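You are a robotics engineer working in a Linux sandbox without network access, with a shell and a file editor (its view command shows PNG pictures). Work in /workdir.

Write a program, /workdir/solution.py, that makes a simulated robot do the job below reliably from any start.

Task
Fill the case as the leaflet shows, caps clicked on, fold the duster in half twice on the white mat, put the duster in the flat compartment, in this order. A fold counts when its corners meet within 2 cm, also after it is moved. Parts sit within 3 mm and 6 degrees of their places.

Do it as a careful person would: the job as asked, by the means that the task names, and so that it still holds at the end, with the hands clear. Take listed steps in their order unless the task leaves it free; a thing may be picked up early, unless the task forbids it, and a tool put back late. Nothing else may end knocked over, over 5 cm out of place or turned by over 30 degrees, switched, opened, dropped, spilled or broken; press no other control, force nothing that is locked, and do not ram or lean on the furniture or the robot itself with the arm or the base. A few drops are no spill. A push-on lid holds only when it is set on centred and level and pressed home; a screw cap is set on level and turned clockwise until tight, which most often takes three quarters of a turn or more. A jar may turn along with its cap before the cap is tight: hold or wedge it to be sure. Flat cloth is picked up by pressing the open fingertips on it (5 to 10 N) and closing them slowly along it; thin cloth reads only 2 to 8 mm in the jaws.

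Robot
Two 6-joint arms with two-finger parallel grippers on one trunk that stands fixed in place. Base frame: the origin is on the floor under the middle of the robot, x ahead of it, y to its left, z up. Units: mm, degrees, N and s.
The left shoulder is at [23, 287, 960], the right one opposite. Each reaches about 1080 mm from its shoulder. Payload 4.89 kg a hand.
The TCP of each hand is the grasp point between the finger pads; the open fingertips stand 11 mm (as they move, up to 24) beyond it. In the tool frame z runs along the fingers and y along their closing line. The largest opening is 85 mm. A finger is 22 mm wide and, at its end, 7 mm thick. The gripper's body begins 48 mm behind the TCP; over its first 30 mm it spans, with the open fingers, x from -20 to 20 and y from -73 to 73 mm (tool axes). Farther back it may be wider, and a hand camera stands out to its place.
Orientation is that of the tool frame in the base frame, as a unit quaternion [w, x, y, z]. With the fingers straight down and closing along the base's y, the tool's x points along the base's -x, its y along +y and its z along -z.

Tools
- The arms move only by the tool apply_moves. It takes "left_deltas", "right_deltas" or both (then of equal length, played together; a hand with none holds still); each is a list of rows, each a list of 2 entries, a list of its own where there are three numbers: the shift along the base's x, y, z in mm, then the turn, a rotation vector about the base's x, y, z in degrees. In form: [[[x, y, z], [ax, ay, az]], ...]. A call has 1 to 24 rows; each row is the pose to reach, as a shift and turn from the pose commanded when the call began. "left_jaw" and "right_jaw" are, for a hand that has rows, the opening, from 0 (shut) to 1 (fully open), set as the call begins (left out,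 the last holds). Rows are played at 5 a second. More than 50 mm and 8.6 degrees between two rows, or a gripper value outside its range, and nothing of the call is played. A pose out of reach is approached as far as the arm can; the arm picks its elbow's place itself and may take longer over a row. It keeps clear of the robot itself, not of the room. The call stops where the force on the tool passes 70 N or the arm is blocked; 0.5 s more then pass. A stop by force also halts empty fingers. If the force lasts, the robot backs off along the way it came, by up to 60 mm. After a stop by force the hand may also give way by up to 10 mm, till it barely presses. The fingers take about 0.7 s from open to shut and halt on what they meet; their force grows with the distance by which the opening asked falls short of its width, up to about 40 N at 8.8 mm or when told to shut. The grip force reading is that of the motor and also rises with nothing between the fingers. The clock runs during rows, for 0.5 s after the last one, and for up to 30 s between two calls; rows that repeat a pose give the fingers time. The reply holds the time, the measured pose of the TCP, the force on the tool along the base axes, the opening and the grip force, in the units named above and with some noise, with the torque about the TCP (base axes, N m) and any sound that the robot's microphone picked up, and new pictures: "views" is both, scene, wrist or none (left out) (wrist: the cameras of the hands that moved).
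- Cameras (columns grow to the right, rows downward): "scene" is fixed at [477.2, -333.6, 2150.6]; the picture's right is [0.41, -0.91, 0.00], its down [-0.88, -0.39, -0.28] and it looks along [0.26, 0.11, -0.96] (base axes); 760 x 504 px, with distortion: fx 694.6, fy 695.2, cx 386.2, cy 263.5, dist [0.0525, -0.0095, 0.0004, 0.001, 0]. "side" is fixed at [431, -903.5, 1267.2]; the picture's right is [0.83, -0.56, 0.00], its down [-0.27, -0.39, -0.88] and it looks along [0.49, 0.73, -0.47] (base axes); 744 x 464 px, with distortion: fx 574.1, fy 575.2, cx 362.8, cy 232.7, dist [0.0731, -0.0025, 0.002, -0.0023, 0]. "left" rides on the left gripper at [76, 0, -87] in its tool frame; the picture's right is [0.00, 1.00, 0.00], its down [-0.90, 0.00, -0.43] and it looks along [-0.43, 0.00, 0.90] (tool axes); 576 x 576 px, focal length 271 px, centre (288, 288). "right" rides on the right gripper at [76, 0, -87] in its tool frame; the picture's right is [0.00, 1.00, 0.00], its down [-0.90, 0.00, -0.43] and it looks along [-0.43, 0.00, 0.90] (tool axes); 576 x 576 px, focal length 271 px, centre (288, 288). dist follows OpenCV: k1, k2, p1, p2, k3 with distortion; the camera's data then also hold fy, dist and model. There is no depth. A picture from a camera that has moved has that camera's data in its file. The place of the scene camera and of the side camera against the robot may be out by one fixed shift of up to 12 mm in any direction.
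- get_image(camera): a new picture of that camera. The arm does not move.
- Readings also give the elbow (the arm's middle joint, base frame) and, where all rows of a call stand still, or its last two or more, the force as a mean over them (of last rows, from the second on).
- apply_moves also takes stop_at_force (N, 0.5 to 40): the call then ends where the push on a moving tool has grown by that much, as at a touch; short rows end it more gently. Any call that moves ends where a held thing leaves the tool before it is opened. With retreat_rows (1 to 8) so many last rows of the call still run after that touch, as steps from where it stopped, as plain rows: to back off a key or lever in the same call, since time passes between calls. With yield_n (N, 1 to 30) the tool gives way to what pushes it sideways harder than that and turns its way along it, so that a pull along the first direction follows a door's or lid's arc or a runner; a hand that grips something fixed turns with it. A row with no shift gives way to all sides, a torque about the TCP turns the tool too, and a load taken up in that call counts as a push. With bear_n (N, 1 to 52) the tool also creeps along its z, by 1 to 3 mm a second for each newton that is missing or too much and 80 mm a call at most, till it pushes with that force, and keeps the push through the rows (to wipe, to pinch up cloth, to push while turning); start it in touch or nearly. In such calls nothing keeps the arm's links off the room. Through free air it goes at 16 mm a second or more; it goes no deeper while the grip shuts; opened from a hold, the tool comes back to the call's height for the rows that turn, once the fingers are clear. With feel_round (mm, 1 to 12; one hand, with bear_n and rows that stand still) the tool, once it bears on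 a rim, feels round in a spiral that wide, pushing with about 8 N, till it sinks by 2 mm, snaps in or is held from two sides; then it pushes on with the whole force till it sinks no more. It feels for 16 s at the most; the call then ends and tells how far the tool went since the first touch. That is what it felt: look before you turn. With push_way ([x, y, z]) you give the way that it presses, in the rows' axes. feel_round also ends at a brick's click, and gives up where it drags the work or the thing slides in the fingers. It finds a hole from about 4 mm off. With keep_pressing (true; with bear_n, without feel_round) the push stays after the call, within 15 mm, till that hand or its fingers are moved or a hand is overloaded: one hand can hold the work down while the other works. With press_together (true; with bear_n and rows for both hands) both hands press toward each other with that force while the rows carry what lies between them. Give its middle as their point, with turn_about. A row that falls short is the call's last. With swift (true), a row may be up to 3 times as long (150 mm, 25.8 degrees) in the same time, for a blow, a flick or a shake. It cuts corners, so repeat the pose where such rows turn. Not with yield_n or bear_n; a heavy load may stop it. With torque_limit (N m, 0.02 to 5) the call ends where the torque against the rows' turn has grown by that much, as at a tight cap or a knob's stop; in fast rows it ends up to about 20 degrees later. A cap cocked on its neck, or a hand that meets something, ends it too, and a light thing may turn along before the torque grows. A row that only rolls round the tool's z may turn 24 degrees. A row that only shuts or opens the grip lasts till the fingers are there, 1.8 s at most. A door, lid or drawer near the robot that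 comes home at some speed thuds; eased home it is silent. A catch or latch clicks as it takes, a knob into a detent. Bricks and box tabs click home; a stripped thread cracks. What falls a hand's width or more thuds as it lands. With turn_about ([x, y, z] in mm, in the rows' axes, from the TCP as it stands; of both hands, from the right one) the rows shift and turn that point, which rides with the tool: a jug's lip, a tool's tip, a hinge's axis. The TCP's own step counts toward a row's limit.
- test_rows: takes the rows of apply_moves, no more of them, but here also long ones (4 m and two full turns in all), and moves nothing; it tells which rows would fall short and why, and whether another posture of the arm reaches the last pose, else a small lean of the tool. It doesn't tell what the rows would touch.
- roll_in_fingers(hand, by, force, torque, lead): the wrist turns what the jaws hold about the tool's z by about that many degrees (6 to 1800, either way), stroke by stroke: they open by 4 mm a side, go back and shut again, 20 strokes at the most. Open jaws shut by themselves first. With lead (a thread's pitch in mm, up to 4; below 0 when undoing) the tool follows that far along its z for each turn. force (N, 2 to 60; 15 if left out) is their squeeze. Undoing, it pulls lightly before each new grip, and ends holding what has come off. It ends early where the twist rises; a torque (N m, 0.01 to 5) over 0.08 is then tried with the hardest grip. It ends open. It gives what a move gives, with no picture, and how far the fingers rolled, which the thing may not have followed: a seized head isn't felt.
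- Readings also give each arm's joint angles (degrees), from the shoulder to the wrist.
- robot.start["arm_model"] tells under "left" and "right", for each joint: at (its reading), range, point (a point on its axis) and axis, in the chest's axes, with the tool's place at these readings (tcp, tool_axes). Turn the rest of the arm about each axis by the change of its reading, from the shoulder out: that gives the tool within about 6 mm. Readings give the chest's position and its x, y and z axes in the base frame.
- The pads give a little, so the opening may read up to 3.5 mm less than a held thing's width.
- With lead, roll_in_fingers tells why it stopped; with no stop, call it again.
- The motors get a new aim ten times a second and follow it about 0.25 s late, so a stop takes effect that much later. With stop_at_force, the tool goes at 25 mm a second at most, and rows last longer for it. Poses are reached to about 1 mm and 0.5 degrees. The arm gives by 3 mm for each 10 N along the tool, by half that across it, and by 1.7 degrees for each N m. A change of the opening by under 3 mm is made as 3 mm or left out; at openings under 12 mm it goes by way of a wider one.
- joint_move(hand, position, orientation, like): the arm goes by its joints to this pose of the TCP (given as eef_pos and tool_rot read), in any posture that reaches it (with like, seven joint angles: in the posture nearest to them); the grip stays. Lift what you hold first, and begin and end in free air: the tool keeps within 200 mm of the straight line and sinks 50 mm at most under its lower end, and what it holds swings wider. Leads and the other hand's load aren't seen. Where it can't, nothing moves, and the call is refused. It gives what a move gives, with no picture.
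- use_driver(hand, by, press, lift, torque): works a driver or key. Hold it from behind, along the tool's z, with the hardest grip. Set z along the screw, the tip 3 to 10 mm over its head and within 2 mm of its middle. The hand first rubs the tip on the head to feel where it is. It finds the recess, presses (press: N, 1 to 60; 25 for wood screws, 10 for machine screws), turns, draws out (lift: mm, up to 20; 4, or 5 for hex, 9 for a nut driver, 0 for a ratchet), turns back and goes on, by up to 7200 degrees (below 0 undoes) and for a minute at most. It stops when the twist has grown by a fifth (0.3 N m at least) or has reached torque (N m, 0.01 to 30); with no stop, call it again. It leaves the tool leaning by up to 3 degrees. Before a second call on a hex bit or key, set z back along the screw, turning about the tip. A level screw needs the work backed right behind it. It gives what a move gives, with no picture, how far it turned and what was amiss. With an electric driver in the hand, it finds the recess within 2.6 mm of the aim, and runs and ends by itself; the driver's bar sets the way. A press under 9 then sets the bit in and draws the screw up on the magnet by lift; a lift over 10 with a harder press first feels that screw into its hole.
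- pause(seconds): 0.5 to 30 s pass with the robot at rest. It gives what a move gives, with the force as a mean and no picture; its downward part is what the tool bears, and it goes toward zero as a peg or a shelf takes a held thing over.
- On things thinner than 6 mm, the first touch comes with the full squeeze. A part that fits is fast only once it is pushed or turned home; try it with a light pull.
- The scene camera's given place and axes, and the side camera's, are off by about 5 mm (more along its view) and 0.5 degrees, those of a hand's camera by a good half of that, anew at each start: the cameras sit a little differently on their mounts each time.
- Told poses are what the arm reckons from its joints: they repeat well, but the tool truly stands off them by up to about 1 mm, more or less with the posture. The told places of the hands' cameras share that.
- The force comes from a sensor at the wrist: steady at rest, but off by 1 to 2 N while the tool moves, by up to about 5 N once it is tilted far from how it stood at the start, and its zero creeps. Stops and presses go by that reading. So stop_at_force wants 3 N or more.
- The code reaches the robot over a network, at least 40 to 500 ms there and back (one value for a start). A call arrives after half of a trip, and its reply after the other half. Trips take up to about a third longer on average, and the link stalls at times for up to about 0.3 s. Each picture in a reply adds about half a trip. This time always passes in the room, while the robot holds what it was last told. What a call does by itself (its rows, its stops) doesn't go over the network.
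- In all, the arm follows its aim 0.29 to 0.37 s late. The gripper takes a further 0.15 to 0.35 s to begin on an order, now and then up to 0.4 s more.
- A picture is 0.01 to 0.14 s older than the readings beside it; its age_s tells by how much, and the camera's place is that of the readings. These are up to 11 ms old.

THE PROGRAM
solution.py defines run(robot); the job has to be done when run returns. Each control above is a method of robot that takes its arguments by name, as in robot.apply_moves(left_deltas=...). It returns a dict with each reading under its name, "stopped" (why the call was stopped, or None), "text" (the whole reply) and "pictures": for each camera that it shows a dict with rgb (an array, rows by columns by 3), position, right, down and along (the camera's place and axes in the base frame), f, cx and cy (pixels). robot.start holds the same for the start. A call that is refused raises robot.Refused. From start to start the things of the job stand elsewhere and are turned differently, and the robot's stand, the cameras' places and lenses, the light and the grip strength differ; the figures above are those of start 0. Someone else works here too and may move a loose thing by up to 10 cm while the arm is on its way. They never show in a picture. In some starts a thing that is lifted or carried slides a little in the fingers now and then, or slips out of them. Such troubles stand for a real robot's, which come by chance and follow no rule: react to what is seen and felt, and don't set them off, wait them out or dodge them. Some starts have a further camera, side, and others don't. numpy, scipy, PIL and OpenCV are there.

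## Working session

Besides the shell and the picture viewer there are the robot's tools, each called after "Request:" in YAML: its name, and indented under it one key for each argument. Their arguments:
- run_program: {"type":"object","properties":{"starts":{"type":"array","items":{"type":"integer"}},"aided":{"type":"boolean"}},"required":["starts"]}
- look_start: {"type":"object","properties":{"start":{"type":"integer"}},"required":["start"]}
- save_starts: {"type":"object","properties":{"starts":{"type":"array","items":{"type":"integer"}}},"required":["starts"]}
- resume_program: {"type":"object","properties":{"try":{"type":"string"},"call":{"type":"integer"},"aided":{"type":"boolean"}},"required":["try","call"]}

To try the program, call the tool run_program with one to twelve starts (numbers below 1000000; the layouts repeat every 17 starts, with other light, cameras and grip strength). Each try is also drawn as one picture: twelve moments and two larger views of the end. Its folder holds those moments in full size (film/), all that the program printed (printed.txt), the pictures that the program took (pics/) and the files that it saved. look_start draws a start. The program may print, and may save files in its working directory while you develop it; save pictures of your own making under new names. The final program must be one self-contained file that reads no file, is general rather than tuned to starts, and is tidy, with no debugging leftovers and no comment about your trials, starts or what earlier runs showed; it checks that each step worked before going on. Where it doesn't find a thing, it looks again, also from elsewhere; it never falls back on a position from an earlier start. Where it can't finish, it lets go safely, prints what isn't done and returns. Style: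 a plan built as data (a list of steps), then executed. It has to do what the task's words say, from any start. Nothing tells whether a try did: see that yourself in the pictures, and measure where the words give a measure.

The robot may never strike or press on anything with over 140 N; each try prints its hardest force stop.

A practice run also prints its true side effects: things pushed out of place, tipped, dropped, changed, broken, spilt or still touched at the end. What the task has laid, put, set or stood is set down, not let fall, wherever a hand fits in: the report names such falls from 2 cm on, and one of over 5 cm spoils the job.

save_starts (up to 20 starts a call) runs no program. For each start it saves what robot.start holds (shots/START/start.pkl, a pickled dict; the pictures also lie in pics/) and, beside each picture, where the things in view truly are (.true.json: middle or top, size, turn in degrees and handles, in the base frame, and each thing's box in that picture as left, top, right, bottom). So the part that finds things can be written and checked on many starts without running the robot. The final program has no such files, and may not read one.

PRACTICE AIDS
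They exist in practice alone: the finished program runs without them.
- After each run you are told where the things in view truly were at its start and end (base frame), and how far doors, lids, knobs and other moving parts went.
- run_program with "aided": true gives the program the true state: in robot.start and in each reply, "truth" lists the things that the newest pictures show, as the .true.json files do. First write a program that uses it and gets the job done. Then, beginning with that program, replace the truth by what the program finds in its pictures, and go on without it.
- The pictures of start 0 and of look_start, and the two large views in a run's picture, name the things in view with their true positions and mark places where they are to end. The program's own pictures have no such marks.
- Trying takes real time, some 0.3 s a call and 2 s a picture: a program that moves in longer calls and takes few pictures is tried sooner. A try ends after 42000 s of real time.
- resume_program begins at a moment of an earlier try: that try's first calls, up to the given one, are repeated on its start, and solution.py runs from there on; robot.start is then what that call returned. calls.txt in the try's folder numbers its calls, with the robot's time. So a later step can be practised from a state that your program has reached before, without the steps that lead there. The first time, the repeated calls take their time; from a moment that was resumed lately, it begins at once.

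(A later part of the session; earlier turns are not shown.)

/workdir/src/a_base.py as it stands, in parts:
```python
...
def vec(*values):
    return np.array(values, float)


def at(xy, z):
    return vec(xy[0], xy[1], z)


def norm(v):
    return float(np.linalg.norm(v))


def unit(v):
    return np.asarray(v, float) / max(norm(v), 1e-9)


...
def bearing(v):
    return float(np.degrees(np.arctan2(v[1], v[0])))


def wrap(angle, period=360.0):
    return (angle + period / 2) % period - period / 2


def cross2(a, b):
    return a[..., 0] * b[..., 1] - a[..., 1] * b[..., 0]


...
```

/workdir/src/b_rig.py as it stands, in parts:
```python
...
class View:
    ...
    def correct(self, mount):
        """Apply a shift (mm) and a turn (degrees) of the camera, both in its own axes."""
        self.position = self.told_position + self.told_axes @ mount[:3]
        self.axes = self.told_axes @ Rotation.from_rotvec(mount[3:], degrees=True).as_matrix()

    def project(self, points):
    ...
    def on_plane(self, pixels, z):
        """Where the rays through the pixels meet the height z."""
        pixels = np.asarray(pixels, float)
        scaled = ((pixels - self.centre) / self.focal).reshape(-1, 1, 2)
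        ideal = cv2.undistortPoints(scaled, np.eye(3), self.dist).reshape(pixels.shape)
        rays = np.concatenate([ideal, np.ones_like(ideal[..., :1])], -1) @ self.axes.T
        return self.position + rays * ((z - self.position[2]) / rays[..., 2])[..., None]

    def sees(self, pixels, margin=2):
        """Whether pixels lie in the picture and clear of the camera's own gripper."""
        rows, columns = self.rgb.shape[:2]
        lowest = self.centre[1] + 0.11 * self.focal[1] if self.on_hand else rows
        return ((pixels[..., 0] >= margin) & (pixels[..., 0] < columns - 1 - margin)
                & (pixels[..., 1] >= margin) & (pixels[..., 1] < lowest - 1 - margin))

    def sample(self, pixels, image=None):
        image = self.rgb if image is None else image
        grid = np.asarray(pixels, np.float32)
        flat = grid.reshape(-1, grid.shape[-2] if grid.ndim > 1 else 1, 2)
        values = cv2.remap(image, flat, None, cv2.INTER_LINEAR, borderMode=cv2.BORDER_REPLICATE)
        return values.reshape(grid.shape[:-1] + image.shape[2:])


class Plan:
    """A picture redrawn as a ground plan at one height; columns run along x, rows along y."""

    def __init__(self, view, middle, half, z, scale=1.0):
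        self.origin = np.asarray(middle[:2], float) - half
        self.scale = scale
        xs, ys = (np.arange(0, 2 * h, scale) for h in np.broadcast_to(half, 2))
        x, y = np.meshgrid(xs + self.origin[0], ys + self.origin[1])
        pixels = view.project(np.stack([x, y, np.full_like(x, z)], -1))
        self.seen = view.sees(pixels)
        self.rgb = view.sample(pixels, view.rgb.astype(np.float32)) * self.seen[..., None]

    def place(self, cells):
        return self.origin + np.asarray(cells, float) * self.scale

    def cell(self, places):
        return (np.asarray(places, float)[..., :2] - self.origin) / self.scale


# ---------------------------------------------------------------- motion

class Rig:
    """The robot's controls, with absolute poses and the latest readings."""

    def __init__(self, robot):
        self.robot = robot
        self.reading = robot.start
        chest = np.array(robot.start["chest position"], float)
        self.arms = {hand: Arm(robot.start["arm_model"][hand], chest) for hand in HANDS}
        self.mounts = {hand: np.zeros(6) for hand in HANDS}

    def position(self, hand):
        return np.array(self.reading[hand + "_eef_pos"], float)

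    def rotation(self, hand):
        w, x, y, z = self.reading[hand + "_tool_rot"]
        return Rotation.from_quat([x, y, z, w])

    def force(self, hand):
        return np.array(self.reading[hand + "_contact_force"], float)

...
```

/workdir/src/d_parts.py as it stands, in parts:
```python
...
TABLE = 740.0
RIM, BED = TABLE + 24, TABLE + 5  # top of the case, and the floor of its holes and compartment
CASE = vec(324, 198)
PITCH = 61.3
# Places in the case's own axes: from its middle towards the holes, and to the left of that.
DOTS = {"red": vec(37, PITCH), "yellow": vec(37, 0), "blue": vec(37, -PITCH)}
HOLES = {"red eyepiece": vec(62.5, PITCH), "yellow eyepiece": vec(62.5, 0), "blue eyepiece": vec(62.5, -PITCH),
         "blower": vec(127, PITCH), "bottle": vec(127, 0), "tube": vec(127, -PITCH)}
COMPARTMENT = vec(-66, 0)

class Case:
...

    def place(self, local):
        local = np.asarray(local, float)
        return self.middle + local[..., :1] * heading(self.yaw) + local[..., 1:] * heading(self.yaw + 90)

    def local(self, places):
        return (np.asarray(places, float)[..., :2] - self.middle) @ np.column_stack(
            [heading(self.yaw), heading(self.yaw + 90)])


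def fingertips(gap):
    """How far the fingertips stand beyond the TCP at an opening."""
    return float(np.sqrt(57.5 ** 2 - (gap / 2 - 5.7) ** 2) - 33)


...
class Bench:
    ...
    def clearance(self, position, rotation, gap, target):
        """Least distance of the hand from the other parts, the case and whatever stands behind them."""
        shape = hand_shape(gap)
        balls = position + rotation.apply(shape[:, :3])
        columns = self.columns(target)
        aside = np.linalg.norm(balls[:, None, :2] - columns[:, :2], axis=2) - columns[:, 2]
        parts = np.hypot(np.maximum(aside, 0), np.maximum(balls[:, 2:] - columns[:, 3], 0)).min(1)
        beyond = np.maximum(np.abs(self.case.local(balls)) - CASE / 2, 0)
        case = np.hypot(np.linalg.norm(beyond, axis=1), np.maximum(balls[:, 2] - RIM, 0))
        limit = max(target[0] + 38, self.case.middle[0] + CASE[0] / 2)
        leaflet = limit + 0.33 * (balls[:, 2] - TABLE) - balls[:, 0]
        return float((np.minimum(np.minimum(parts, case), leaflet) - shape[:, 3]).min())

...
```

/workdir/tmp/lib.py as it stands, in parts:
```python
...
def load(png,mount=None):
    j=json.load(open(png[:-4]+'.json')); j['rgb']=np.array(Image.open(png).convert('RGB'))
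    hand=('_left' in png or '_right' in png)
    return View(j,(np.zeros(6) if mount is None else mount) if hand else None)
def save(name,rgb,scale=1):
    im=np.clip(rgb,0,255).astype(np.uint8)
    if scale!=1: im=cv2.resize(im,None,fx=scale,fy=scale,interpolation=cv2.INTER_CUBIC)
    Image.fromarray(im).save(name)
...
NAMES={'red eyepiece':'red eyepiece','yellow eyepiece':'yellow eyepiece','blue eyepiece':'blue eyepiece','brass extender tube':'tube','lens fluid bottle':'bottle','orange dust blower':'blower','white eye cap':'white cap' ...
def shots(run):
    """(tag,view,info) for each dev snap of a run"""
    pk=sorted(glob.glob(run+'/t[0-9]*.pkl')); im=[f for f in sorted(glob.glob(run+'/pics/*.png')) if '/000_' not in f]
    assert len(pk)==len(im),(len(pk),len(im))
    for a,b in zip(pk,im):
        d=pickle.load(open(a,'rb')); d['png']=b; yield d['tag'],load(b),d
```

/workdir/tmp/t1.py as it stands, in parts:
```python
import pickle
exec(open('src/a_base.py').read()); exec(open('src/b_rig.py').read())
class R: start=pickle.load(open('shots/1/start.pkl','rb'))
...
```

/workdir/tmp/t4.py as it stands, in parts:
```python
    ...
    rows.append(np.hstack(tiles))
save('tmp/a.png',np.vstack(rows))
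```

```bash
cd /workdir && python3 - <<'EOF'
s=open('src/b_rig.py').read()
old=s[s.index("class Plan:"):s.index("    def place(self, cells):")]
new='''class Plan:
    """A picture redrawn as a ground plan at one height; columns run along x, rows along y."""

    def __init__(self, view, middle, half, z, scale=1.0):
        self.view, self.scale = view, scale
        self.origin = np.asarray(middle[:2], float) - half
        xs, ys = (np.arange(0, 2 * h, scale) for h in np.broadcast_to(half, 2))
        x, y = np.meshgrid(xs + self.origin[0], ys + self.origin[1])
        self.pixels = view.project(np.stack([x, y, np.full_like(x, z)], -1))
        self.seen = view.sees(self.pixels)

    def of(self, image):
        """An image that is aligned with the picture, redrawn; zero where the picture shows nothing."""
        values = self.view.sample(self.pixels, image.astype(np.float32))
        values[~self.seen] = 0
        return values

    @property
    def rgb(self):
        return self.of(self.view.rgb)

    def ring_mean(self, image, inner, outer):
        """For each cell, the mean of the redrawn image over a ring (mm) round it."""
        reach = np.arange(-np.ceil(outer / self.scale), np.ceil(outer / self.scale) + 1) * self.scale
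        radius = np.hypot(*np.meshgrid(reach, reach))
        soft = self.scale / 2
        kernel = ramp(radius, outer + soft, outer - soft) * (ramp(radius, inner - soft, inner + soft) if inner else 1)
        return cv2.filter2D(self.of(image), -1, kernel / kernel.sum(), borderType=cv2.BORDER_CONSTANT)

    def peaks(self, score, least, apart, count):
        """(score, place) of the best cells, at least `apart` mm from each other."""
        score, found = score.astype(np.float32), []
        while len(found) < count:
            _, best, _, cell = cv2.minMaxLoc(score)
            if best < least:
                break
            found.append((best, self.place(cell)))
            cv2.circle(score, cell, int(apart / self.scale), 0, -1)
        return found

'''
s=s.replace(old,new)
open('src/b_rig.py','w').write(s)
s=open('src/a_base.py').read()
s=s.replace('''def cross2(a, b):''','''def ramp(x, zero, one):
    return np.clip((x - zero) / (one - zero), 0, 1)


def cross2(a, b):''')
open('src/a_base.py','w').write(s)
s=open('src/d_parts.py').read()
i=s.index('def fingertips')
open('src/c_set.py','w').write(s[:i].rstrip()+'\n')
open('src/e_bench.py','w').write('\n\n# ---------------------------------------------------------------- filling the case\n\n'+s[i:])
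import os
os.remove('src/d_parts.py'); os.rename('src/e_cloth.py','src/f_cloth.py')
EOF
sed -i 's/PITCH = 61.3/PITCH = 62.0/' src/c_set.py
cat > src/d_vision.py <<'EOF'


# ---------------------------------------------------------------- finding things

def colours(view):
    """Soft masks of the colours that tell the things apart."""
    blurred = cv2.GaussianBlur(view.rgb.astype(np.float32) / 255, (0, 0), 0.5)
    hue, sat, value = np.moveaxis(cv2.cvtColor(blurred, cv2.COLOR_RGB2HSV), -1, 0)

    def hued(middle, half, least):
        return (ramp(np.abs(wrap(hue - middle)), half + 5, half) * ramp(sat, least - 0.1, least)
                * ramp(value, 0.08, 0.16))

    teal = hued(182, 16, 0.3)
    table = cv2.blur(teal * value, (121, 121)) / (cv2.blur(teal, (121, 121)) + 1e-3) + 1e-3
    light = ramp(value / table, 1.15, 1.4)
    grey = ramp(sat, 0.28, 0.16)
    return {"red": hued(358, 9, 0.35), "orange": hued(18, 6, 0.55), "yellow": hued(48, 14, 0.3),
            "green": hued(131, 16, 0.35), "blue": hued(223, 12, 0.35), "lens": hued(233, 11, 0.25),
            "teal": teal * light, "table": teal * (1 - light), "any teal": teal, "grey": grey,
            "white": grey * ramp(value, 0.35, 0.5), "dark": ramp(value, 0.45, 0.3) * ramp(sat, 0.55, 0.4),
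            "purple": hued(268, 20, 0.25)}


def find_dots(view, middle, half):
    """Pixels of the case's coloured dots within `half` mm of a place; two of the three will do."""
    masks, plan = colours(view), Plan(view, middle, half, RIM)
    around = plan.ring_mean(masks["grey"], 7, 9)
    whole = plan.ring_mean(np.ones(view.rgb.shape[:2]), 0, 7) > 0.99
    spots = {name: plan.peaks(plan.ring_mean(masks[name], 0, 4) * around * whole, 0.3, 10, 4) for name in DOTS}
    best = (0, {})
    for names in [tuple(DOTS), *itertools.combinations(DOTS, 2)]:
        for chosen in itertools.product(*(spots[name] for name in names)):
            places = {name: place for name, (_, place) in zip(names, chosen)}
            case = Case.through(places)
            if abs(case.yaw) < 60 and all(norm(case.place(DOTS[n]) - places[n]) < 3 for n in names):
                best = max(best, (sum(score for score, _ in chosen), places), key=lambda b: b[0])
    pixels = {}
    for name, place in best[1].items():
        close = Plan(view, place, 8, RIM, 0.25)
        chroma = np.ptp(close.rgb, axis=-1)
        moments = cv2.moments(ramp(chroma, 0.3 * chroma.max(), 0.7 * chroma.max()))
        cell = vec(moments["m10"], moments["m01"]) / moments["m00"]
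        pixels[name] = view.project(at(close.place(cell), RIM))
    return pixels


def fit_mount(sightings, case):
    """How the hand camera truly sits, and the case, from (view, dot pixels) at several poses."""
    def misfit(x):
        guess, errors = Case(x[6:8], x[8]), [x[:3] / 3, x[3:6] / 0.3, x[9:] / 0.5]
        for view, pixels in sightings:
            view.correct(x[:6])
            errors += [(view.project(at(guess.place(DOTS[name]), RIM + x[9])) - pixel) / 0.25
                       for name, pixel in pixels.items()]
        return np.concatenate(errors)

    fit = least_squares(misfit, np.r_[np.zeros(6), case.middle, case.yaw, 0], loss="soft_l1", f_scale=2)
    return fit.x[:6], Case(fit.x[6:8], fit.x[8]), fit
EOF
python3 - <<'EOF'
s=open('/workdir/src/c_set.py').read()
s=s.replace('''    def place(self, local):''','''    @classmethod
    def through(cls, dots):
        """The case whose dots lie at the given places."""
        names = [name for name in DOTS if name in dots]
        case = cls((0, 0), wrap(bearing(dots[names[0]] - dots[names[-1]]) - 90))
        return cls(np.mean([dots[name] - case.place(DOTS[name]) for name in names], axis=0), case.yaw)

    def place(self, local):''')
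open('/workdir/src/c_set.py','w').write(s)
EOF
cat > tmp/t6.py <<'EOF'
exec(open('/workdir/tmp/lib.py').read())
np.set_printoptions(suppress=True,precision=2,linewidth=200)
M={}
for run in ['runs/008_start0','runs/008_start1','runs/008_start14']:
    S=list(shots(run)); c=[t for t in S[0][2]['truth'] if t['name']=='eyepiece case'][0]
    case=Case(c['centre'][:2],c['yaw']+90)
    sight=[(v,find_dots(v,case.place(DOTS['yellow']),150)) for tag,v,d in S if tag.startswith('cal')]
    m,c2,fit=fit_mount(sight,case); M[run]=m
    print(run,[len(p) for v,p in sight],m,c2.middle,round(c2.yaw,2),'true',case.middle,case.yaw,'dz',fit.x[9].round(2),'rms px',(np.sqrt(np.mean(fit.fun[7:]**2))*.25).round(3))
    for tag,v,d in S:
        if tag=='scene': continue
        v.correct(m); p=find_dots(v,case.place(DOTS['yellow']),150)
        if p and not tag.startswith(('above','near')):
            c3=Case.through({n:v.on_plane(q,RIM)[:2] for n,q in p.items()}); print('   %-22s'%tag,len(p),c3.place(DOTS['yellow'])-c2.place(DOTS['yellow']),round(c3.yaw-c2.yaw,2))
        elif not tag.startswith(('above','near')): print('   %-22s'%tag,'none')
pickle.dump(M,open('tmp/mounts.pkl','wb'))
EOF
python3 tmp/t6.py
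```

```text
runs/008_start0 [3, 3, 3, 3] [ 2.37  1.5  -2.34 -0.01  0.08  0.02] [ 877.87 -167.58] -6.37 true [ 882. -169.] -6.0 dz -0.38 rms px 0.125
   survey0                3 [ 1.31 -1.28] -0.07
   survey1                3 [1.23 0.15] -0.0
   cal0                   3 [-0.06  0.02] 0.01
   cal1                   3 [-0.15  0.05] -0.03
   cal2                   3 [-0.04  0.1 ] -0.03
   cal3                   3 [ 0.07 -0.31] 0.0
   carry tube             3 [0.25 0.08] -0.05
   after tube             3 [ 0.26 -0.1 ] 0.01
   carry bottle           2 [-0.14  0.37] -0.09
   after bottle           2 [-0.34  0.59] 0.01
   carry blower           none
   after blower           none
   carry blue eyepiece    3 [ 0.62 -0.02] -0.0
   after blue eyepiece    3 [ 0.84 -0.28] 0.0
   carry yellow eyepiece  3 [0.13 0.22] -0.03
   after yellow eyepiece  3 [ 0.42 -0.11] -0.0
   carry red eyepiece     3 [-0.34  0.24] -0.01
   after red eyepiece     3 [-0.01  0.28] -0.01
   carry teal cap         3 [0.07 0.22] 0.02
   after teal cap         3 [-0.03  0.25] 0.02
   carry green cap        3 [0.54 0.46] 0.01
   after green cap        3 [0.71 0.4 ] 0.01
   carry white cap        3 [1.02 0.05] 0.03
   after white cap        2 [ 1.05 -0.23] -0.01
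   carry white cap        3 [0.49 0.2 ] 0.02
   after white cap        3 [ 0.44 -0.02] 0.03
   carry white cap        3 [-0.05 -0.03] 0.02
   after white cap        3 [0.47 0.05] -0.02
   final                  3 [0.51 0.16] 0.0
runs/008_start1 [3, 3, 3, 3] [ 1.85 -1.3  -5.19  0.2   0.24  0.09] [676.7   -9.54] 2.28 true [679. -10.] 2.0 dz -0.08 rms px 0.078
   survey0                3 [ 0.91 -1.65] 0.06
   survey1                3 [ 1.03 -0.66] -0.01
   cal0                   3 [-0.01 -0.06] 0.02
   cal1                   3 [0.07 0.05] 0.01
   cal2                   3 [-0.04 -0.08] 0.01
   cal3                   3 [0.01 0.08] -0.01
   carry tube             3 [ 0.25 -0.11] 0.01
   after tube             3 [-0.04 -0.24] 0.01
   carry bottle           3 [ 0.02 -0.33] 0.0
   after bottle           3 [0.1  0.08] 0.03
   carry blower           none
   after blower           none
   carry blue eyepiece    3 [-0.05 -0.54] 0.02
   after blue eyepiece    3 [ 0.35 -0.51] -0.01
   carry yellow eyepiece  3 [ 0.21 -0.47] -0.01
   after yellow eyepiece  3 [-0.09 -0.04] 0.02
   carry red eyepiece     3 [-0.11 -0.24] 0.02
   after red eyepiece     3 [0.01 0.09] -0.0
   carry teal cap         3 [0.01 0.12] 0.01
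   after teal cap         3 [0.11 0.06] 0.01
   carry green cap        3 [ 0.55 -0.1 ] -0.02
   after green cap        3 [0.43 0.12] 0.02
   carry white cap        3 [ 0.36 -0.3 ] 0.03
   after white cap        2 [ 0.41 -0.33] 0.12
   carry white cap        3 [ 0.45 -0.01] 0.05
   after white cap        3 [ 0.39 -0.21] 0.06
   carry white cap        3 [0.07 0.06] 0.04
   after white cap        3 [ 0.35 -0.16] 0.03
   final                  3 [ 0.16 -0.05] 0.02
runs/008_start14 [3, 3, 3, 3] [-1.82  1.47 -1.61 -0.1   0.18  0.01] [766.17   3.44] -3.19 true [770.   2.] -3.0 dz -0.13 rms px 0.098
   survey0                3 [1.69 0.92] -0.17
   survey1                3 [0.85 0.89] 0.05
   cal0                   3 [-0.05 -0.11] -0.02
   cal1                   3 [0.06 0.05] 0.03
   cal2                   3 [-0.06 -0.02] -0.01
   cal3                   3 [0.04 0.08] 0.04
   carry tube             3 [0.39 0.35] 0.01
   after tube             3 [0.16 0.43] 0.12
   carry bottle           3 [-0.03 -0.01] 0.23
   after bottle           3 [-0.22 -0.05] 0.28
   carry blower           2 [-0.59  0.96] 0.2
   after blower           3 [-0.42  0.66] 0.18
   carry blue eyepiece    3 [0.72 0.72] 0.05
   after blue eyepiece    3 [0.45 0.74] 0.03
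   carry yellow eyepiece  3 [0.44 0.63] 0.06
   after yellow eyepiece  3 [0.29 0.73] 0.05
   carry red eyepiece     3 [0.63 0.13] 0.04
   after red eyepiece     3 [0.25 0.3 ] 0.09
   carry teal cap         3 [0.57 0.68] 0.13
   after teal cap         3 [0.09 0.03] 0.16
   carry green cap        3 [0.54 0.38] 0.06
   after green cap        3 [0.27 1.04] 0.19
   carry white cap        3 [0.34 0.78] 0.06
   after white cap        3 [0.6  0.82] 0.07
   carry white cap        3 [0.29 0.31] 0.08
   after white cap        3 [0.38 0.68] 0.08
   carry white cap        3 [0.72 0.84] 0.07
   after white cap        3 [0.6  0.62] 0.08
   final                  3 [0.23 0.42] 0.14
```

```bash
cd /workdir && cat > tmp/t7.py <<'EOF'
exec(open('/workdir/tmp/lib.py').read())
np.set_printoptions(suppress=True,precision=2,linewidth=200)
M=pickle.load(open('tmp/mounts.pkl','rb'))
def circ(v,c,z,r0,dr=2.5,reach=3,arc=None):
    a=np.linspace(0,2*np.pi,72,endpoint=False); d=np.c_[np.cos(a),np.sin(a),0*a]
    if arc is not None: d=d[(d[:,:2]@unit(v.position[:2]-c[:2]))*arc[0]>arc[1]]
    im=cv2.GaussianBlur(v.rgb.astype(np.float32),(0,0),0.5)
    def sc(x):
        p=at(x[:2],z); e=[v.sample(v.project(p+d*(x[2]+k))[None],im)[0] for k in(-.4,.4)]
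        return np.sqrt(np.linalg.norm(e[0]-e[1],axis=1)).mean()
    best=max(((sc((c[0]+i,c[1]+j,r0+k)),c[0]+i,c[1]+j,r0+k) for i in np.arange(-reach,reach+.1,.75) for j in np.arange(-reach,reach+.1,.75) for k in np.arange(-dr,dr+.1,.5)))
    from scipy.optimize import minimize
    r=minimize(lambda x:-sc(x),best[1:],method='Nelder-Mead',options=dict(initial_simplex=np.array(best[1:])+np.vstack([np.zeros(3),np.eye(3)*.4]),xatol=.02,fatol=1e-4))
    return r.x
if __name__=='__main__':
  H={}
  for run in M:
    for tag,v,d in shots(run):
        if tag in('cal2','cal1','cal3','carry tube'):
            v.correct(M[run]); c=[t for t in d['truth'] if t['name']=='eyepiece case'][0]
            p=find_dots(v,c['centre'],150); pl={n:v.on_plane(q,RIM)[:2] for n,q in p.items()}; case=Case.through(pl)
            H.setdefault('dots',[]).append([norm(pl['red']-pl['blue'])/2,0,0])
            for n,h in HOLES.items():
                if not v.sees(v.project(at(case.place(h+(20,0)),RIM))): continue
                x=circ(v,case.place(h),RIM,{'bottle':13,'blower':15}.get(n,16),1.5,2.25); H.setdefault(n,[]).append([*(case.local(x)-(37,0)),x[2]])
  for n,a in H.items(): print(n,len(a),np.median(a,0),np.std(a,0))
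  for run in M:
    for tag,v,d in shots(run):
        if tag.startswith(('above','near')):
            v.correct(M[run]); name=tag.split(' ',1)[1]
            ts=[t for t in d['truth'] if NAMES.get(t['name'])==name and t['foot_top_z'][0]<742]
            t=min(ts,key=lambda t:norm(np.array(t['centre'][:2])-d['pos'][:2])); c=np.array(t['centre'][:2]); z=t['foot_top_z'][1]
            rs={'tube':[19,15.5],'bottle':[8],'blower':[],'white cap':[18.5],'green cap':[22],'teal cap':[10.5]}.get(name,[15,11])
            print(run[-7:],tag,[(circ(v,c,z,r,1,1.5)-(*c,0)) for r in rs])
EOF
python3 tmp/t7.py
```

```text
dots 12 [61.95  0.    0.  ] [0.07 0.   0.  ]
red eyepiece 12 [26.01 61.92 16.14] [0.05 0.1  0.1 ]
yellow eyepiece 12 [26.02 -0.03 16.15] [0.05 0.06 0.1 ]
blue eyepiece 12 [ 26.   -61.94  16.14] [0.05 0.08 0.08]
blower 12 [91.02 61.97 15.21] [0.13 0.14 0.11]
bottle 12 [90.97 -0.   13.21] [0.13 0.07 0.11]
tube 12 [ 90.89 -61.99  16.11] [0.15 0.1  0.09]
_start0 above tube [array([-0.21,  0.68, 19.05]), array([ 0.44,  0.51, 16.05])]
_start0 above bottle [array([-0.62,  0.66,  8.16])]
_start0 above blower []
_start0 above blue eyepiece [array([-0.17,  1.09, 14.89]), array([-0.79,  0.82,  9.95])]
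_start0 above yellow eyepiece [array([ 0.03,  0.  , 14.9 ]), array([-0.01, -0.04, 11.26])]
_start0 above red eyepiece [array([ 0.18,  0.39, 14.92]), array([-0.74,  0.36, 10.  ])]
_start0 above teal cap [array([-1.04,  0.82, 10.8 ])]
_start0 near teal cap [array([-0.44,  0.65, 10.78])]
_start0 above green cap [array([-0.66,  0.97, 22.43])]
_start0 near green cap [array([ 0.02,  0.7 , 22.31])]
_start0 above white cap [array([-0.64,  0.54, 18.97])]
_start0 near white cap [array([-0.31,  0.64, 19.05])]
_start0 above white cap [array([-0.77,  0.49, 18.92])]
_start0 near white cap [array([-0.53,  0.11, 19.14])]
_start0 above white cap [array([-0.56,  0.22, 18.92])]
_start0 near white cap [array([-0.58,  0.17, 19.18])]
_start1 above tube [array([ 1.03,  0.3 , 19.38]), array([ 1.95,  0.54, 15.94])]
_start1 above bottle [array([ 1.24, -0.13,  8.21])]
_start1 above blower []
_start1 above blue eyepiece [array([ 2.12, -0.29, 14.89]), array([ 1.09, -0.56, 10.11])]
_start1 above yellow eyepiece [array([ 1.46,  0.52, 15.1 ]), array([ 1.37,  0.43, 11.17])]
_start1 above red eyepiece [array([ 1.92,  0.76, 15.02]), array([ 1.09,  0.36, 10.06])]
_start1 above teal cap [array([ 1.21, -0.47, 10.94])]
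_start1 near teal cap [array([ 1.26, -0.33, 11.1 ])]
_start1 above green cap [array([ 1.4 ,  0.05, 22.49])]
_start1 near green cap [array([ 1.77,  0.26, 22.58])]
_start1 above white cap [array([ 1.21, -0.15, 19.09])]
_start1 near white cap [array([ 1.46, -0.15, 19.22])]
_start1 above white cap [array([ 1.51, -0.09, 19.12])]
_start1 near white cap [array([ 1.35, -0.05, 19.15])]
_start1 above white cap [array([ 1.17, -0.24, 19.1 ])]
_start1 near white cap [array([ 1.07, -0.01, 19.07])]
start14 above tube [array([-0.08,  0.23, 19.24]), array([ 0.98,  0.38, 16.06])]
start14 above bottle [array([-0.23,  0.77,  7.99])]
start14 above blower []
start14 above blue eyepiece [array([-0.35,  0.44, 14.84]), array([-0.51,  0.32, 11.43])]
start14 above yellow eyepiece [array([ 1.07,  1.09, 14.94]), array([ 1.  ,  1.02, 11.32])]
start14 above red eyepiece [array([ 0.54,  0.52, 14.88]), array([-0.33,  0.4 , 10.05])]
start14 above teal cap [array([-0.02,  0.27, 10.95])]
start14 near teal cap [array([ 0.23,  0.03, 10.79])]
start14 above green cap [array([-0.15,  0.26, 22.47])]
start14 near green cap [array([ 0.42,  0.33, 22.6 ])]
start14 above white cap [array([-0.11,  1.01, 19.04])]
start14 near white cap [array([ 0.03,  0.93, 19.29])]
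start14 above white cap [array([ 0.16,  0.61, 19.07])]
start14 near white cap [array([ 0.54,  0.24, 18.84])]
start14 above white cap [array([ 0.17,  0.38, 18.98])]
start14 near white cap [array([-0.23,  0.06, 19.18])]
```

```bash
cd /workdir && python3 - <<'EOF'
s=open('/workdir/src/c_set.py').read()
s=s.replace('''RIM, BED = TABLE + 24, TABLE + 5  # top of the case, and the floor of its holes and compartment''','''WALL = TABLE + 24  # top of the case
RIM = TABLE + 22  # top of the block with the holes
BED = TABLE + 5  # floor of the holes and of the compartment''')
s=s.replace('vec(37,','vec(34.5,').replace('62.5,','60.5,').replace('vec(127,','vec(125.5,').replace('vec(-66, 0)','vec(-65.5, 0)')
open('/workdir/src/c_set.py','w').write(s)
s=open('/workdir/src/e_bench.py').read()
s=s.replace("balls[:, 2] - RIM","balls[:, 2] - WALL")
open('/workdir/src/e_bench.py','w').write(s)
EOF
sed -i 's/-(37,0)/-(34.5,0)/' tmp/t7.py; python3 tmp/t6.py | grep -E "runs|survey|carry (tube|blue|red|green)"; python3 tmp/t7.py | grep -v -E "near|white"
```

```text
runs/008_start0 [3, 3, 3, 3] [ 2.35  0.27 -1.31 -0.05  0.08  0.02] [ 880.3  -167.87] -6.38 true [ 882. -169.] -6.0 dz 0.05 rms px 0.109
   survey0                3 [ 1.34 -0.82] -0.07
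   survey1                3 [1.27 0.54] 0.01
   carry tube             3 [0.24 0.27] -0.04
   carry blue eyepiece    3 [0.36 0.09] 0.0
   carry red eyepiece     3 [-0.34  0.09] -0.01
   carry green cap        3 [0.47 0.66] 0.02
runs/008_start1 [3, 3, 3, 3] [ 1.86 -2.09 -3.4   0.21  0.24  0.09] [679.19  -9.43] 2.28 true [679. -10.] 2.0 dz -0.05 rms px 0.078
   survey0                3 [ 0.89 -1.65] 0.06
   survey1                3 [ 1.   -0.63] -0.01
   carry tube             3 [ 0.26 -0.09] 0.01
   carry blue eyepiece    3 [-0.02 -0.53] 0.02
   carry red eyepiece     3 [-0.01 -0.14] 0.02
   carry green cap        3 [ 0.54 -0.08] -0.03
runs/008_start14 [3, 3, 3, 3] [-1.79  0.43 -0.01 -0.09  0.18  0.  ] [768.66   3.34] -3.18 true [770.   2.] -3.0 dz -0.04 rms px 0.087
   survey0                3 [1.44 1.  ] -0.17
   survey1                3 [0.75 0.93] 0.04
   carry tube             3 [0.25 0.32] 0.01
   carry blue eyepiece    3 [0.49 0.63] 0.05
   carry red eyepiece     3 [0.53 0.01] 0.04
   carry green cap        3 [0.32 0.29] 0.08
dots 12 [62.  0.  0.] [0.07 0.   0.  ]
red eyepiece 12 [26.02 62.   16.17] [0.05 0.06 0.1 ]
yellow eyepiece 12 [26.05 -0.04 16.17] [0.05 0.06 0.1 ]
blue eyepiece 12 [ 26.02 -62.04  16.17] [0.04 0.08 0.09]
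blower 12 [91.09 62.   15.22] [0.06 0.11 0.1 ]
bottle 12 [91.06 -0.03 13.25] [0.07 0.08 0.1 ]
tube 12 [ 91.01 -62.04  16.14] [0.12 0.09 0.09]
_start0 above tube [array([-1.53,  0.67, 18.84]), array([-0.87,  0.51, 15.89])]
_start0 above bottle [array([-1.94,  0.58,  8.07])]
_start0 above blower []
_start0 above blue eyepiece [array([-1.3 ,  0.71, 14.73]), array([-1.45,  0.57, 11.29])]
_start0 above yellow eyepiece [array([-1.13,  0.01, 14.79]), array([-1.19, -0.02, 11.15])]
_start0 above red eyepiece [array([-0.93,  0.3 , 14.78]), array([-1.12,  0.24, 11.16])]
_start0 above teal cap [array([-1.9 ,  0.78, 10.74])]
_start0 above green cap [array([-1.52,  1.  , 22.3 ])]
_start1 above tube [array([ 0.17, -0.13, 19.15]), array([ 1.07,  0.17, 15.77])]
_start1 above bottle [array([ 0.41, -0.4 ,  8.12])]
_start1 above blower []
_start1 above blue eyepiece [array([ 1.21, -0.37, 14.74]), array([ 1.13, -0.35, 11.28])]
_start1 above yellow eyepiece [array([ 0.65,  0.28, 14.93]), array([ 0.62,  0.28, 11.02])]
_start1 above red eyepiece [array([ 1.13,  0.45, 14.83]), array([0.3 , 0.02, 9.94])]
_start1 above teal cap [array([ 0.51, -0.56, 10.81])]
_start1 above green cap [array([ 0.75, -0.08, 22.3 ])]
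start14 above tube [array([-1.2 ,  0.11, 19.02]), array([-0.17,  0.16, 15.87])]
start14 above bottle [array([-1.3 ,  0.37,  7.89])]
start14 above blower []
start14 above blue eyepiece [array([-1.39,  0.11, 14.69]), array([-1.52,  0.01, 11.31])]
start14 above yellow eyepiece [array([-0.  ,  0.9 , 14.75]), array([-0.11,  0.91, 11.2 ])]
start14 above red eyepiece [array([-0.49,  0.43, 14.7 ]), array([-1.39,  0.35,  9.93])]
start14 above teal cap [array([-0.8 ,  0.3 , 10.86])]
start14 above green cap [array([-0.93,  0.09, 22.27])]
```

```bash
cd /workdir && cat > tmp/t8.py <<'EOF'
exec(open('/workdir/tmp/lib.py').read())
M=pickle.load(open('tmp/mounts.pkl','rb'))
# side elevation: resample the picture on the vertical plane through the part's axis, facing the camera
def elev(v,c):
    f=unit(v.position[:2]-c); s=np.array([-f[1],f[0]])
    a,z=np.meshgrid(np.arange(-32,32,.2),np.arange(115,-15,-.2))
    P3=np.stack([c[0]+a*s[0],c[1]+a*s[1],740+z],-1)
    im=v.sample(v.project(P3)).copy()
    for zz in range(0,111,10): cv2.line(im,(0,int((115-zz)/.2)),(14,int((115-zz)/.2)),(255,0,255),1); cv2.putText(im,str(zz),(15,int((115-zz)/.2)+4),0,.4,(255,255,0),1)
    el=np.degrees(np.arctan2(v.position[2]-785,norm(v.position[:2]-c)))
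    cv2.putText(im,'el %d d %d'%(el,norm(v.position-at(c,785))),(100,15),0,.5,(255,255,0),1)
    return im,el
T=[]
for name in ['blower','bottle','yellow eyepiece','tube']:
    C=[]
    for run in M:
        for tag,v,d in shots(run):
            if tag=='scene': continue
            v.correct(M[run])
            for t in d['truth']:
                if NAMES.get(t['name'])==name and t['foot_top_z'][0]<742 and t['tilt']<3:
                    c=np.array(t['centre'][:2])
                    if v.sees(v.project([at(c,740),at(c,t['foot_top_z'][1])]),15).all():
                        im,el=elev(v,c); C.append((el+norm(v.position-at(c,785))/12,len(C),im))
    C.sort(key=lambda x:x[:2]); T+=[c[2] for c in C[:2 if name in('blower','bottle') else 1]]
save('tmp/a.png',np.hstack(T))
EOF
python3 tmp/t8.py
```

```text
(no output)
```

View /workdir/tmp/a.png

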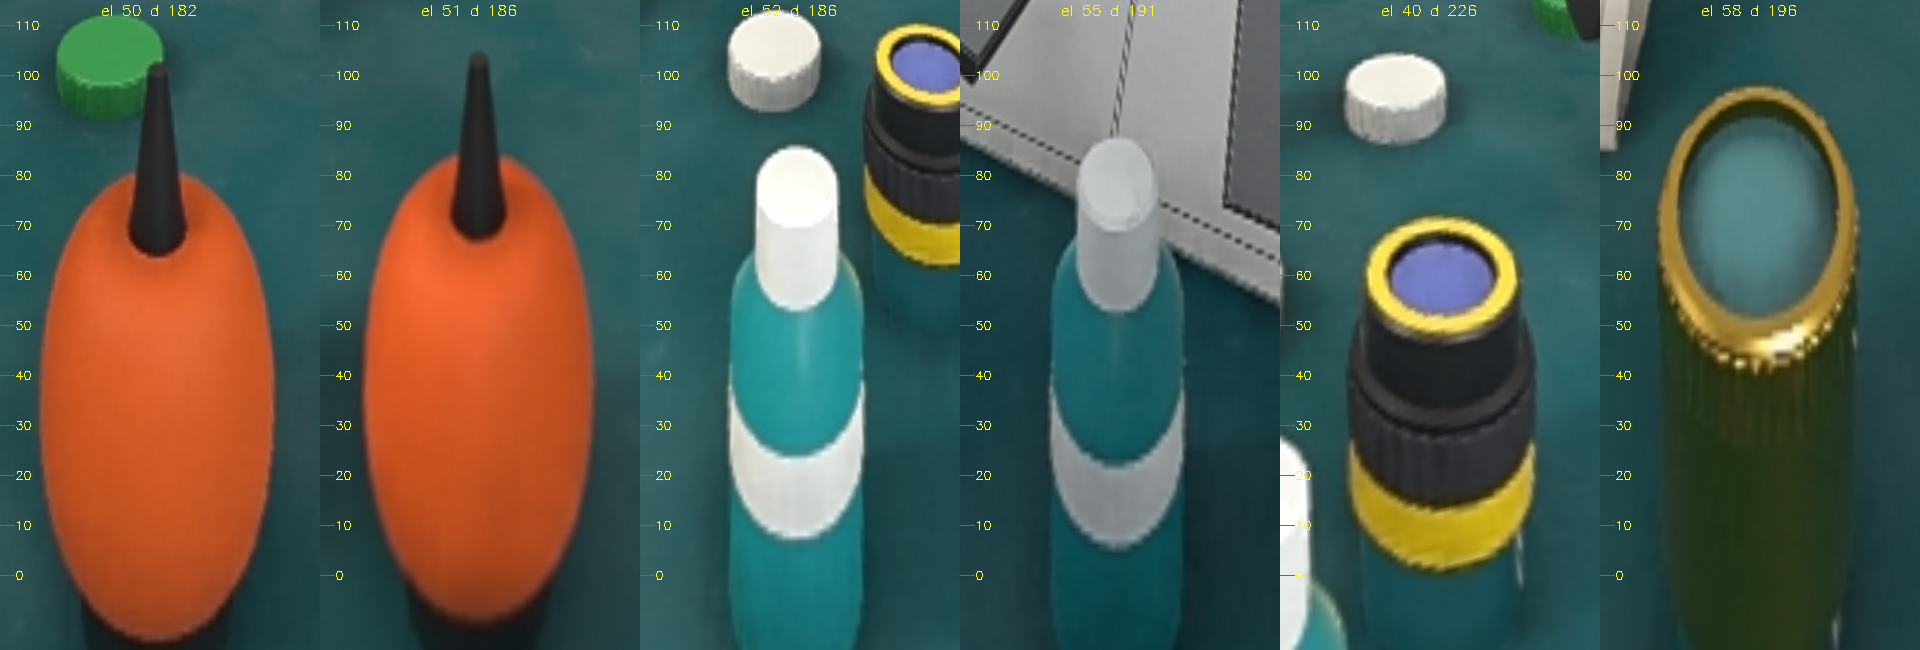

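```bash
cd /workdir && cat > tmp/t9.py <<'EOF'
exec(open('/workdir/tmp/lib.py').read())
from scipy.optimize import minimize
np.set_printoptions(suppress=True,precision=2,linewidth=200)
M=pickle.load(open('tmp/mounts.pkl','rb'))
def arc(v,c,z,r,half):
    a=np.radians(bearing(v.position[:2]-c)+np.linspace(-half,half,40)); return np.c_[c[0]+r*np.cos(a),c[1]+r*np.sin(a),np.full(40,740+z)]
def contour(v,c,zc,a,h):
    s=np.array([a,a,h]); e=(v.position-at(c,740+zc))/s; n=unit(e); d=1/norm(e); u=unit(np.cross(n,[1,.1,.01])); w=np.cross(n,u)
    t=np.linspace(0,2*np.pi,60)[:,None]; return at(c,740+zc)+s*(n*d+np.sqrt(1-d*d)*(u*np.cos(t)+w*np.sin(t)))
def score(v,pts):
    px=v.project(pts); t=np.gradient(px,axis=0); n=t[:,::-1]*(1,-1); n/=np.linalg.norm(n,axis=1)[:,None]
    e=[v.sample((px+k*n)[None],v.im)[0] for k in(-.7,.7)]; return np.sqrt(np.linalg.norm(e[0]-e[1],axis=1)).mean()
def get(name):
    C=[]
    for run in M:
        off={'runs/008_start0':(-1.5,.6),'runs/008_start1':(.6,0),'runs/008_start14':(-1,.4)}[run]
        for tag,v,d in shots(run):
            if tag=='scene': continue
            v.correct(M[run]); v.im=cv2.GaussianBlur(v.rgb.astype(np.float32),(0,0),0.7)
            for t in d['truth']:
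                if NAMES.get(t['name'])==name and t['foot_top_z'][0]<742 and t['tilt']<3:
                    c=np.array(t['centre'][:2])+off
                    if v.sees(v.project([at(c,740),at(c,t['foot_top_z'][1])]),15).all() and norm(v.position-at(c,785))<300: C.append((v,c))
    return C
def opt(f,x0,st=1.):
    x0=np.array(x0,float); r=minimize(lambda x:-f(x),x0,method='Nelder-Mead',options=dict(initial_simplex=x0+np.vstack([np.zeros(len(x0)),np.eye(len(x0))*st]),xatol=.02,fatol=1e-4)); return r.x,round(-r.fun,2)
C=get('blower'); print(len(C))
for z in (44,48): print('bulb',opt(lambda x:np.mean([score(v,contour(v,c,*x)) for v,c in C]),[z,22.5,28]))
print('nozzle base',opt(lambda x:np.mean([score(v,arc(v,c,x[0],x[1],80)) for v,c in C]),[74,5.5]))
C=get('bottle'); print(len(C))
for z,r,h in[(80,8,180),(65,8,70),(41,13,70),(27,13,70)]: print('bottle',opt(lambda x:np.mean([score(v,arc(v,c,x[0],x[1],h)) for v,c in C]),[z,r]))
C=get('yellow eyepiece'); print(len(C))
for z,r,h in[(62,15,180),(62,11,180),(32,18,60),(22,18,60)]: print('eyepiece',opt(lambda x:np.mean([score(v,arc(v,c,x[0],x[1],h)) for v,c in C]),[z,r]))
C=get('tube'); print(len(C))
for z,r,h in[(78,19,180),(78,16,180),(75,16,180)]: print('tube',opt(lambda x:np.mean([score(v,arc(v,c,x[0],x[1],h)) for v,c in C]),[z,r]))
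EOF
python3 tmp/t9.py
```

```text
3
bulb (array([42.89, 22.94, 35.9 ]), np.float64(6.94))
bulb (array([42.77, 22.93, 35.76]), np.float64(6.95))
nozzle base (array([71.31,  5.54]), np.float64(8.72))
4
bottle (array([79.46,  8.08]), np.float64(9.29))
bottle (array([65.06,  8.32]), np.float64(9.88))
bottle (array([44.02, 12.49]), np.float64(9.57))
bottle (array([31.57, 13.41]), np.float64(10.41))
11
eyepiece (array([62.2 , 14.88]), np.float64(10.0))
eyepiece (array([62.15, 10.98]), np.float64(9.97))
eyepiece (array([33.29, 17.79]), np.float64(8.63))
eyepiece (array([23.83, 18.52]), np.float64(8.29))
3
tube (array([77.58, 19.07]), np.float64(8.26))
tube (array([79.09, 15.73]), np.float64(8.14))
tube (array([75.05, 15.73]), np.float64(6.42))
```

```bash
cd /workdir && cat > tmp/t10.py <<'EOF'
src=open('/workdir/tmp/t9.py').read(); exec(src[:src.index("def get(name)")]); exec(src[src.index("def opt("):src.index("C=get('blower')")])
C=[]
for run in M:
    for tag,v,d in shots(run):
        if tag=='scene' or tag.startswith('carry'): continue
        v.correct(M[run]); v.im=cv2.GaussianBlur(v.rgb.astype(np.float32),(0,0),0.7)
        off={'runs/008_start0':(-1.5,.6),'runs/008_start1':(.6,0),'runs/008_start14':(-1,.4)}[run]
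        for t in d['truth']:
            if NAMES.get(t['name'])=='blower' and t['tilt']<3:
                c=np.array(t['centre'][:2])+off; dz=t['foot_top_z'][0]-740
                if v.sees(v.project(contour(v,c,44+dz,24,33)),3).all() and norm(v.position-at(c,785))<420: C.append((v,c,dz))
print(len(C),[int(np.degrees(np.arctan2(v.position[2]-785,norm(v.position[:2]-c)))) for v,c,dz in C])
for x0 in ([44,22.5,28],[43,23,35]):
    x,s=opt(lambda x:np.mean([score(v,contour(v,c,x[0]+dz,*x[1:])) for v,c,dz in C]),x0,1.5); print(x,s)
print(opt(lambda x:np.mean([score(v,arc(v,c,x[0]+dz,x[1],80)) for v,c,dz in C]),[72,5.5]))
T=[]
for v,c,dz in C[:16]:
    px=v.project(contour(v,c,x[0]+dz,*x[1:])); m=px.mean(0); k=110/np.ptp(px,axis=0).max()*1.6
    A=np.array([[k,0,120-k*m[0]],[0,k,120-k*m[1]]]); im=cv2.warpAffine(v.rgb,A,(240,240),flags=cv2.INTER_CUBIC)
    for q in (px-m)*k+120: cv2.circle(im,tuple(q.round().astype(int).tolist()),1,(0,255,0),-1)
    T.append(im)
T+=[T[0]*0]*(16-len(T)); save('tmp/a.png',np.vstack([np.hstack(T[:8]),np.hstack(T[8:])]))
EOF
python3 tmp/t10.py
```

```text
11 [63, 78, 50, 51, 49, 83, 51, 51, 48, 79, 53]
[42.89 22.85 35.59] 6.88
[42.89 22.86 35.6 ] 6.88
(array([71.48,  5.54]), np.float64(8.24))
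```

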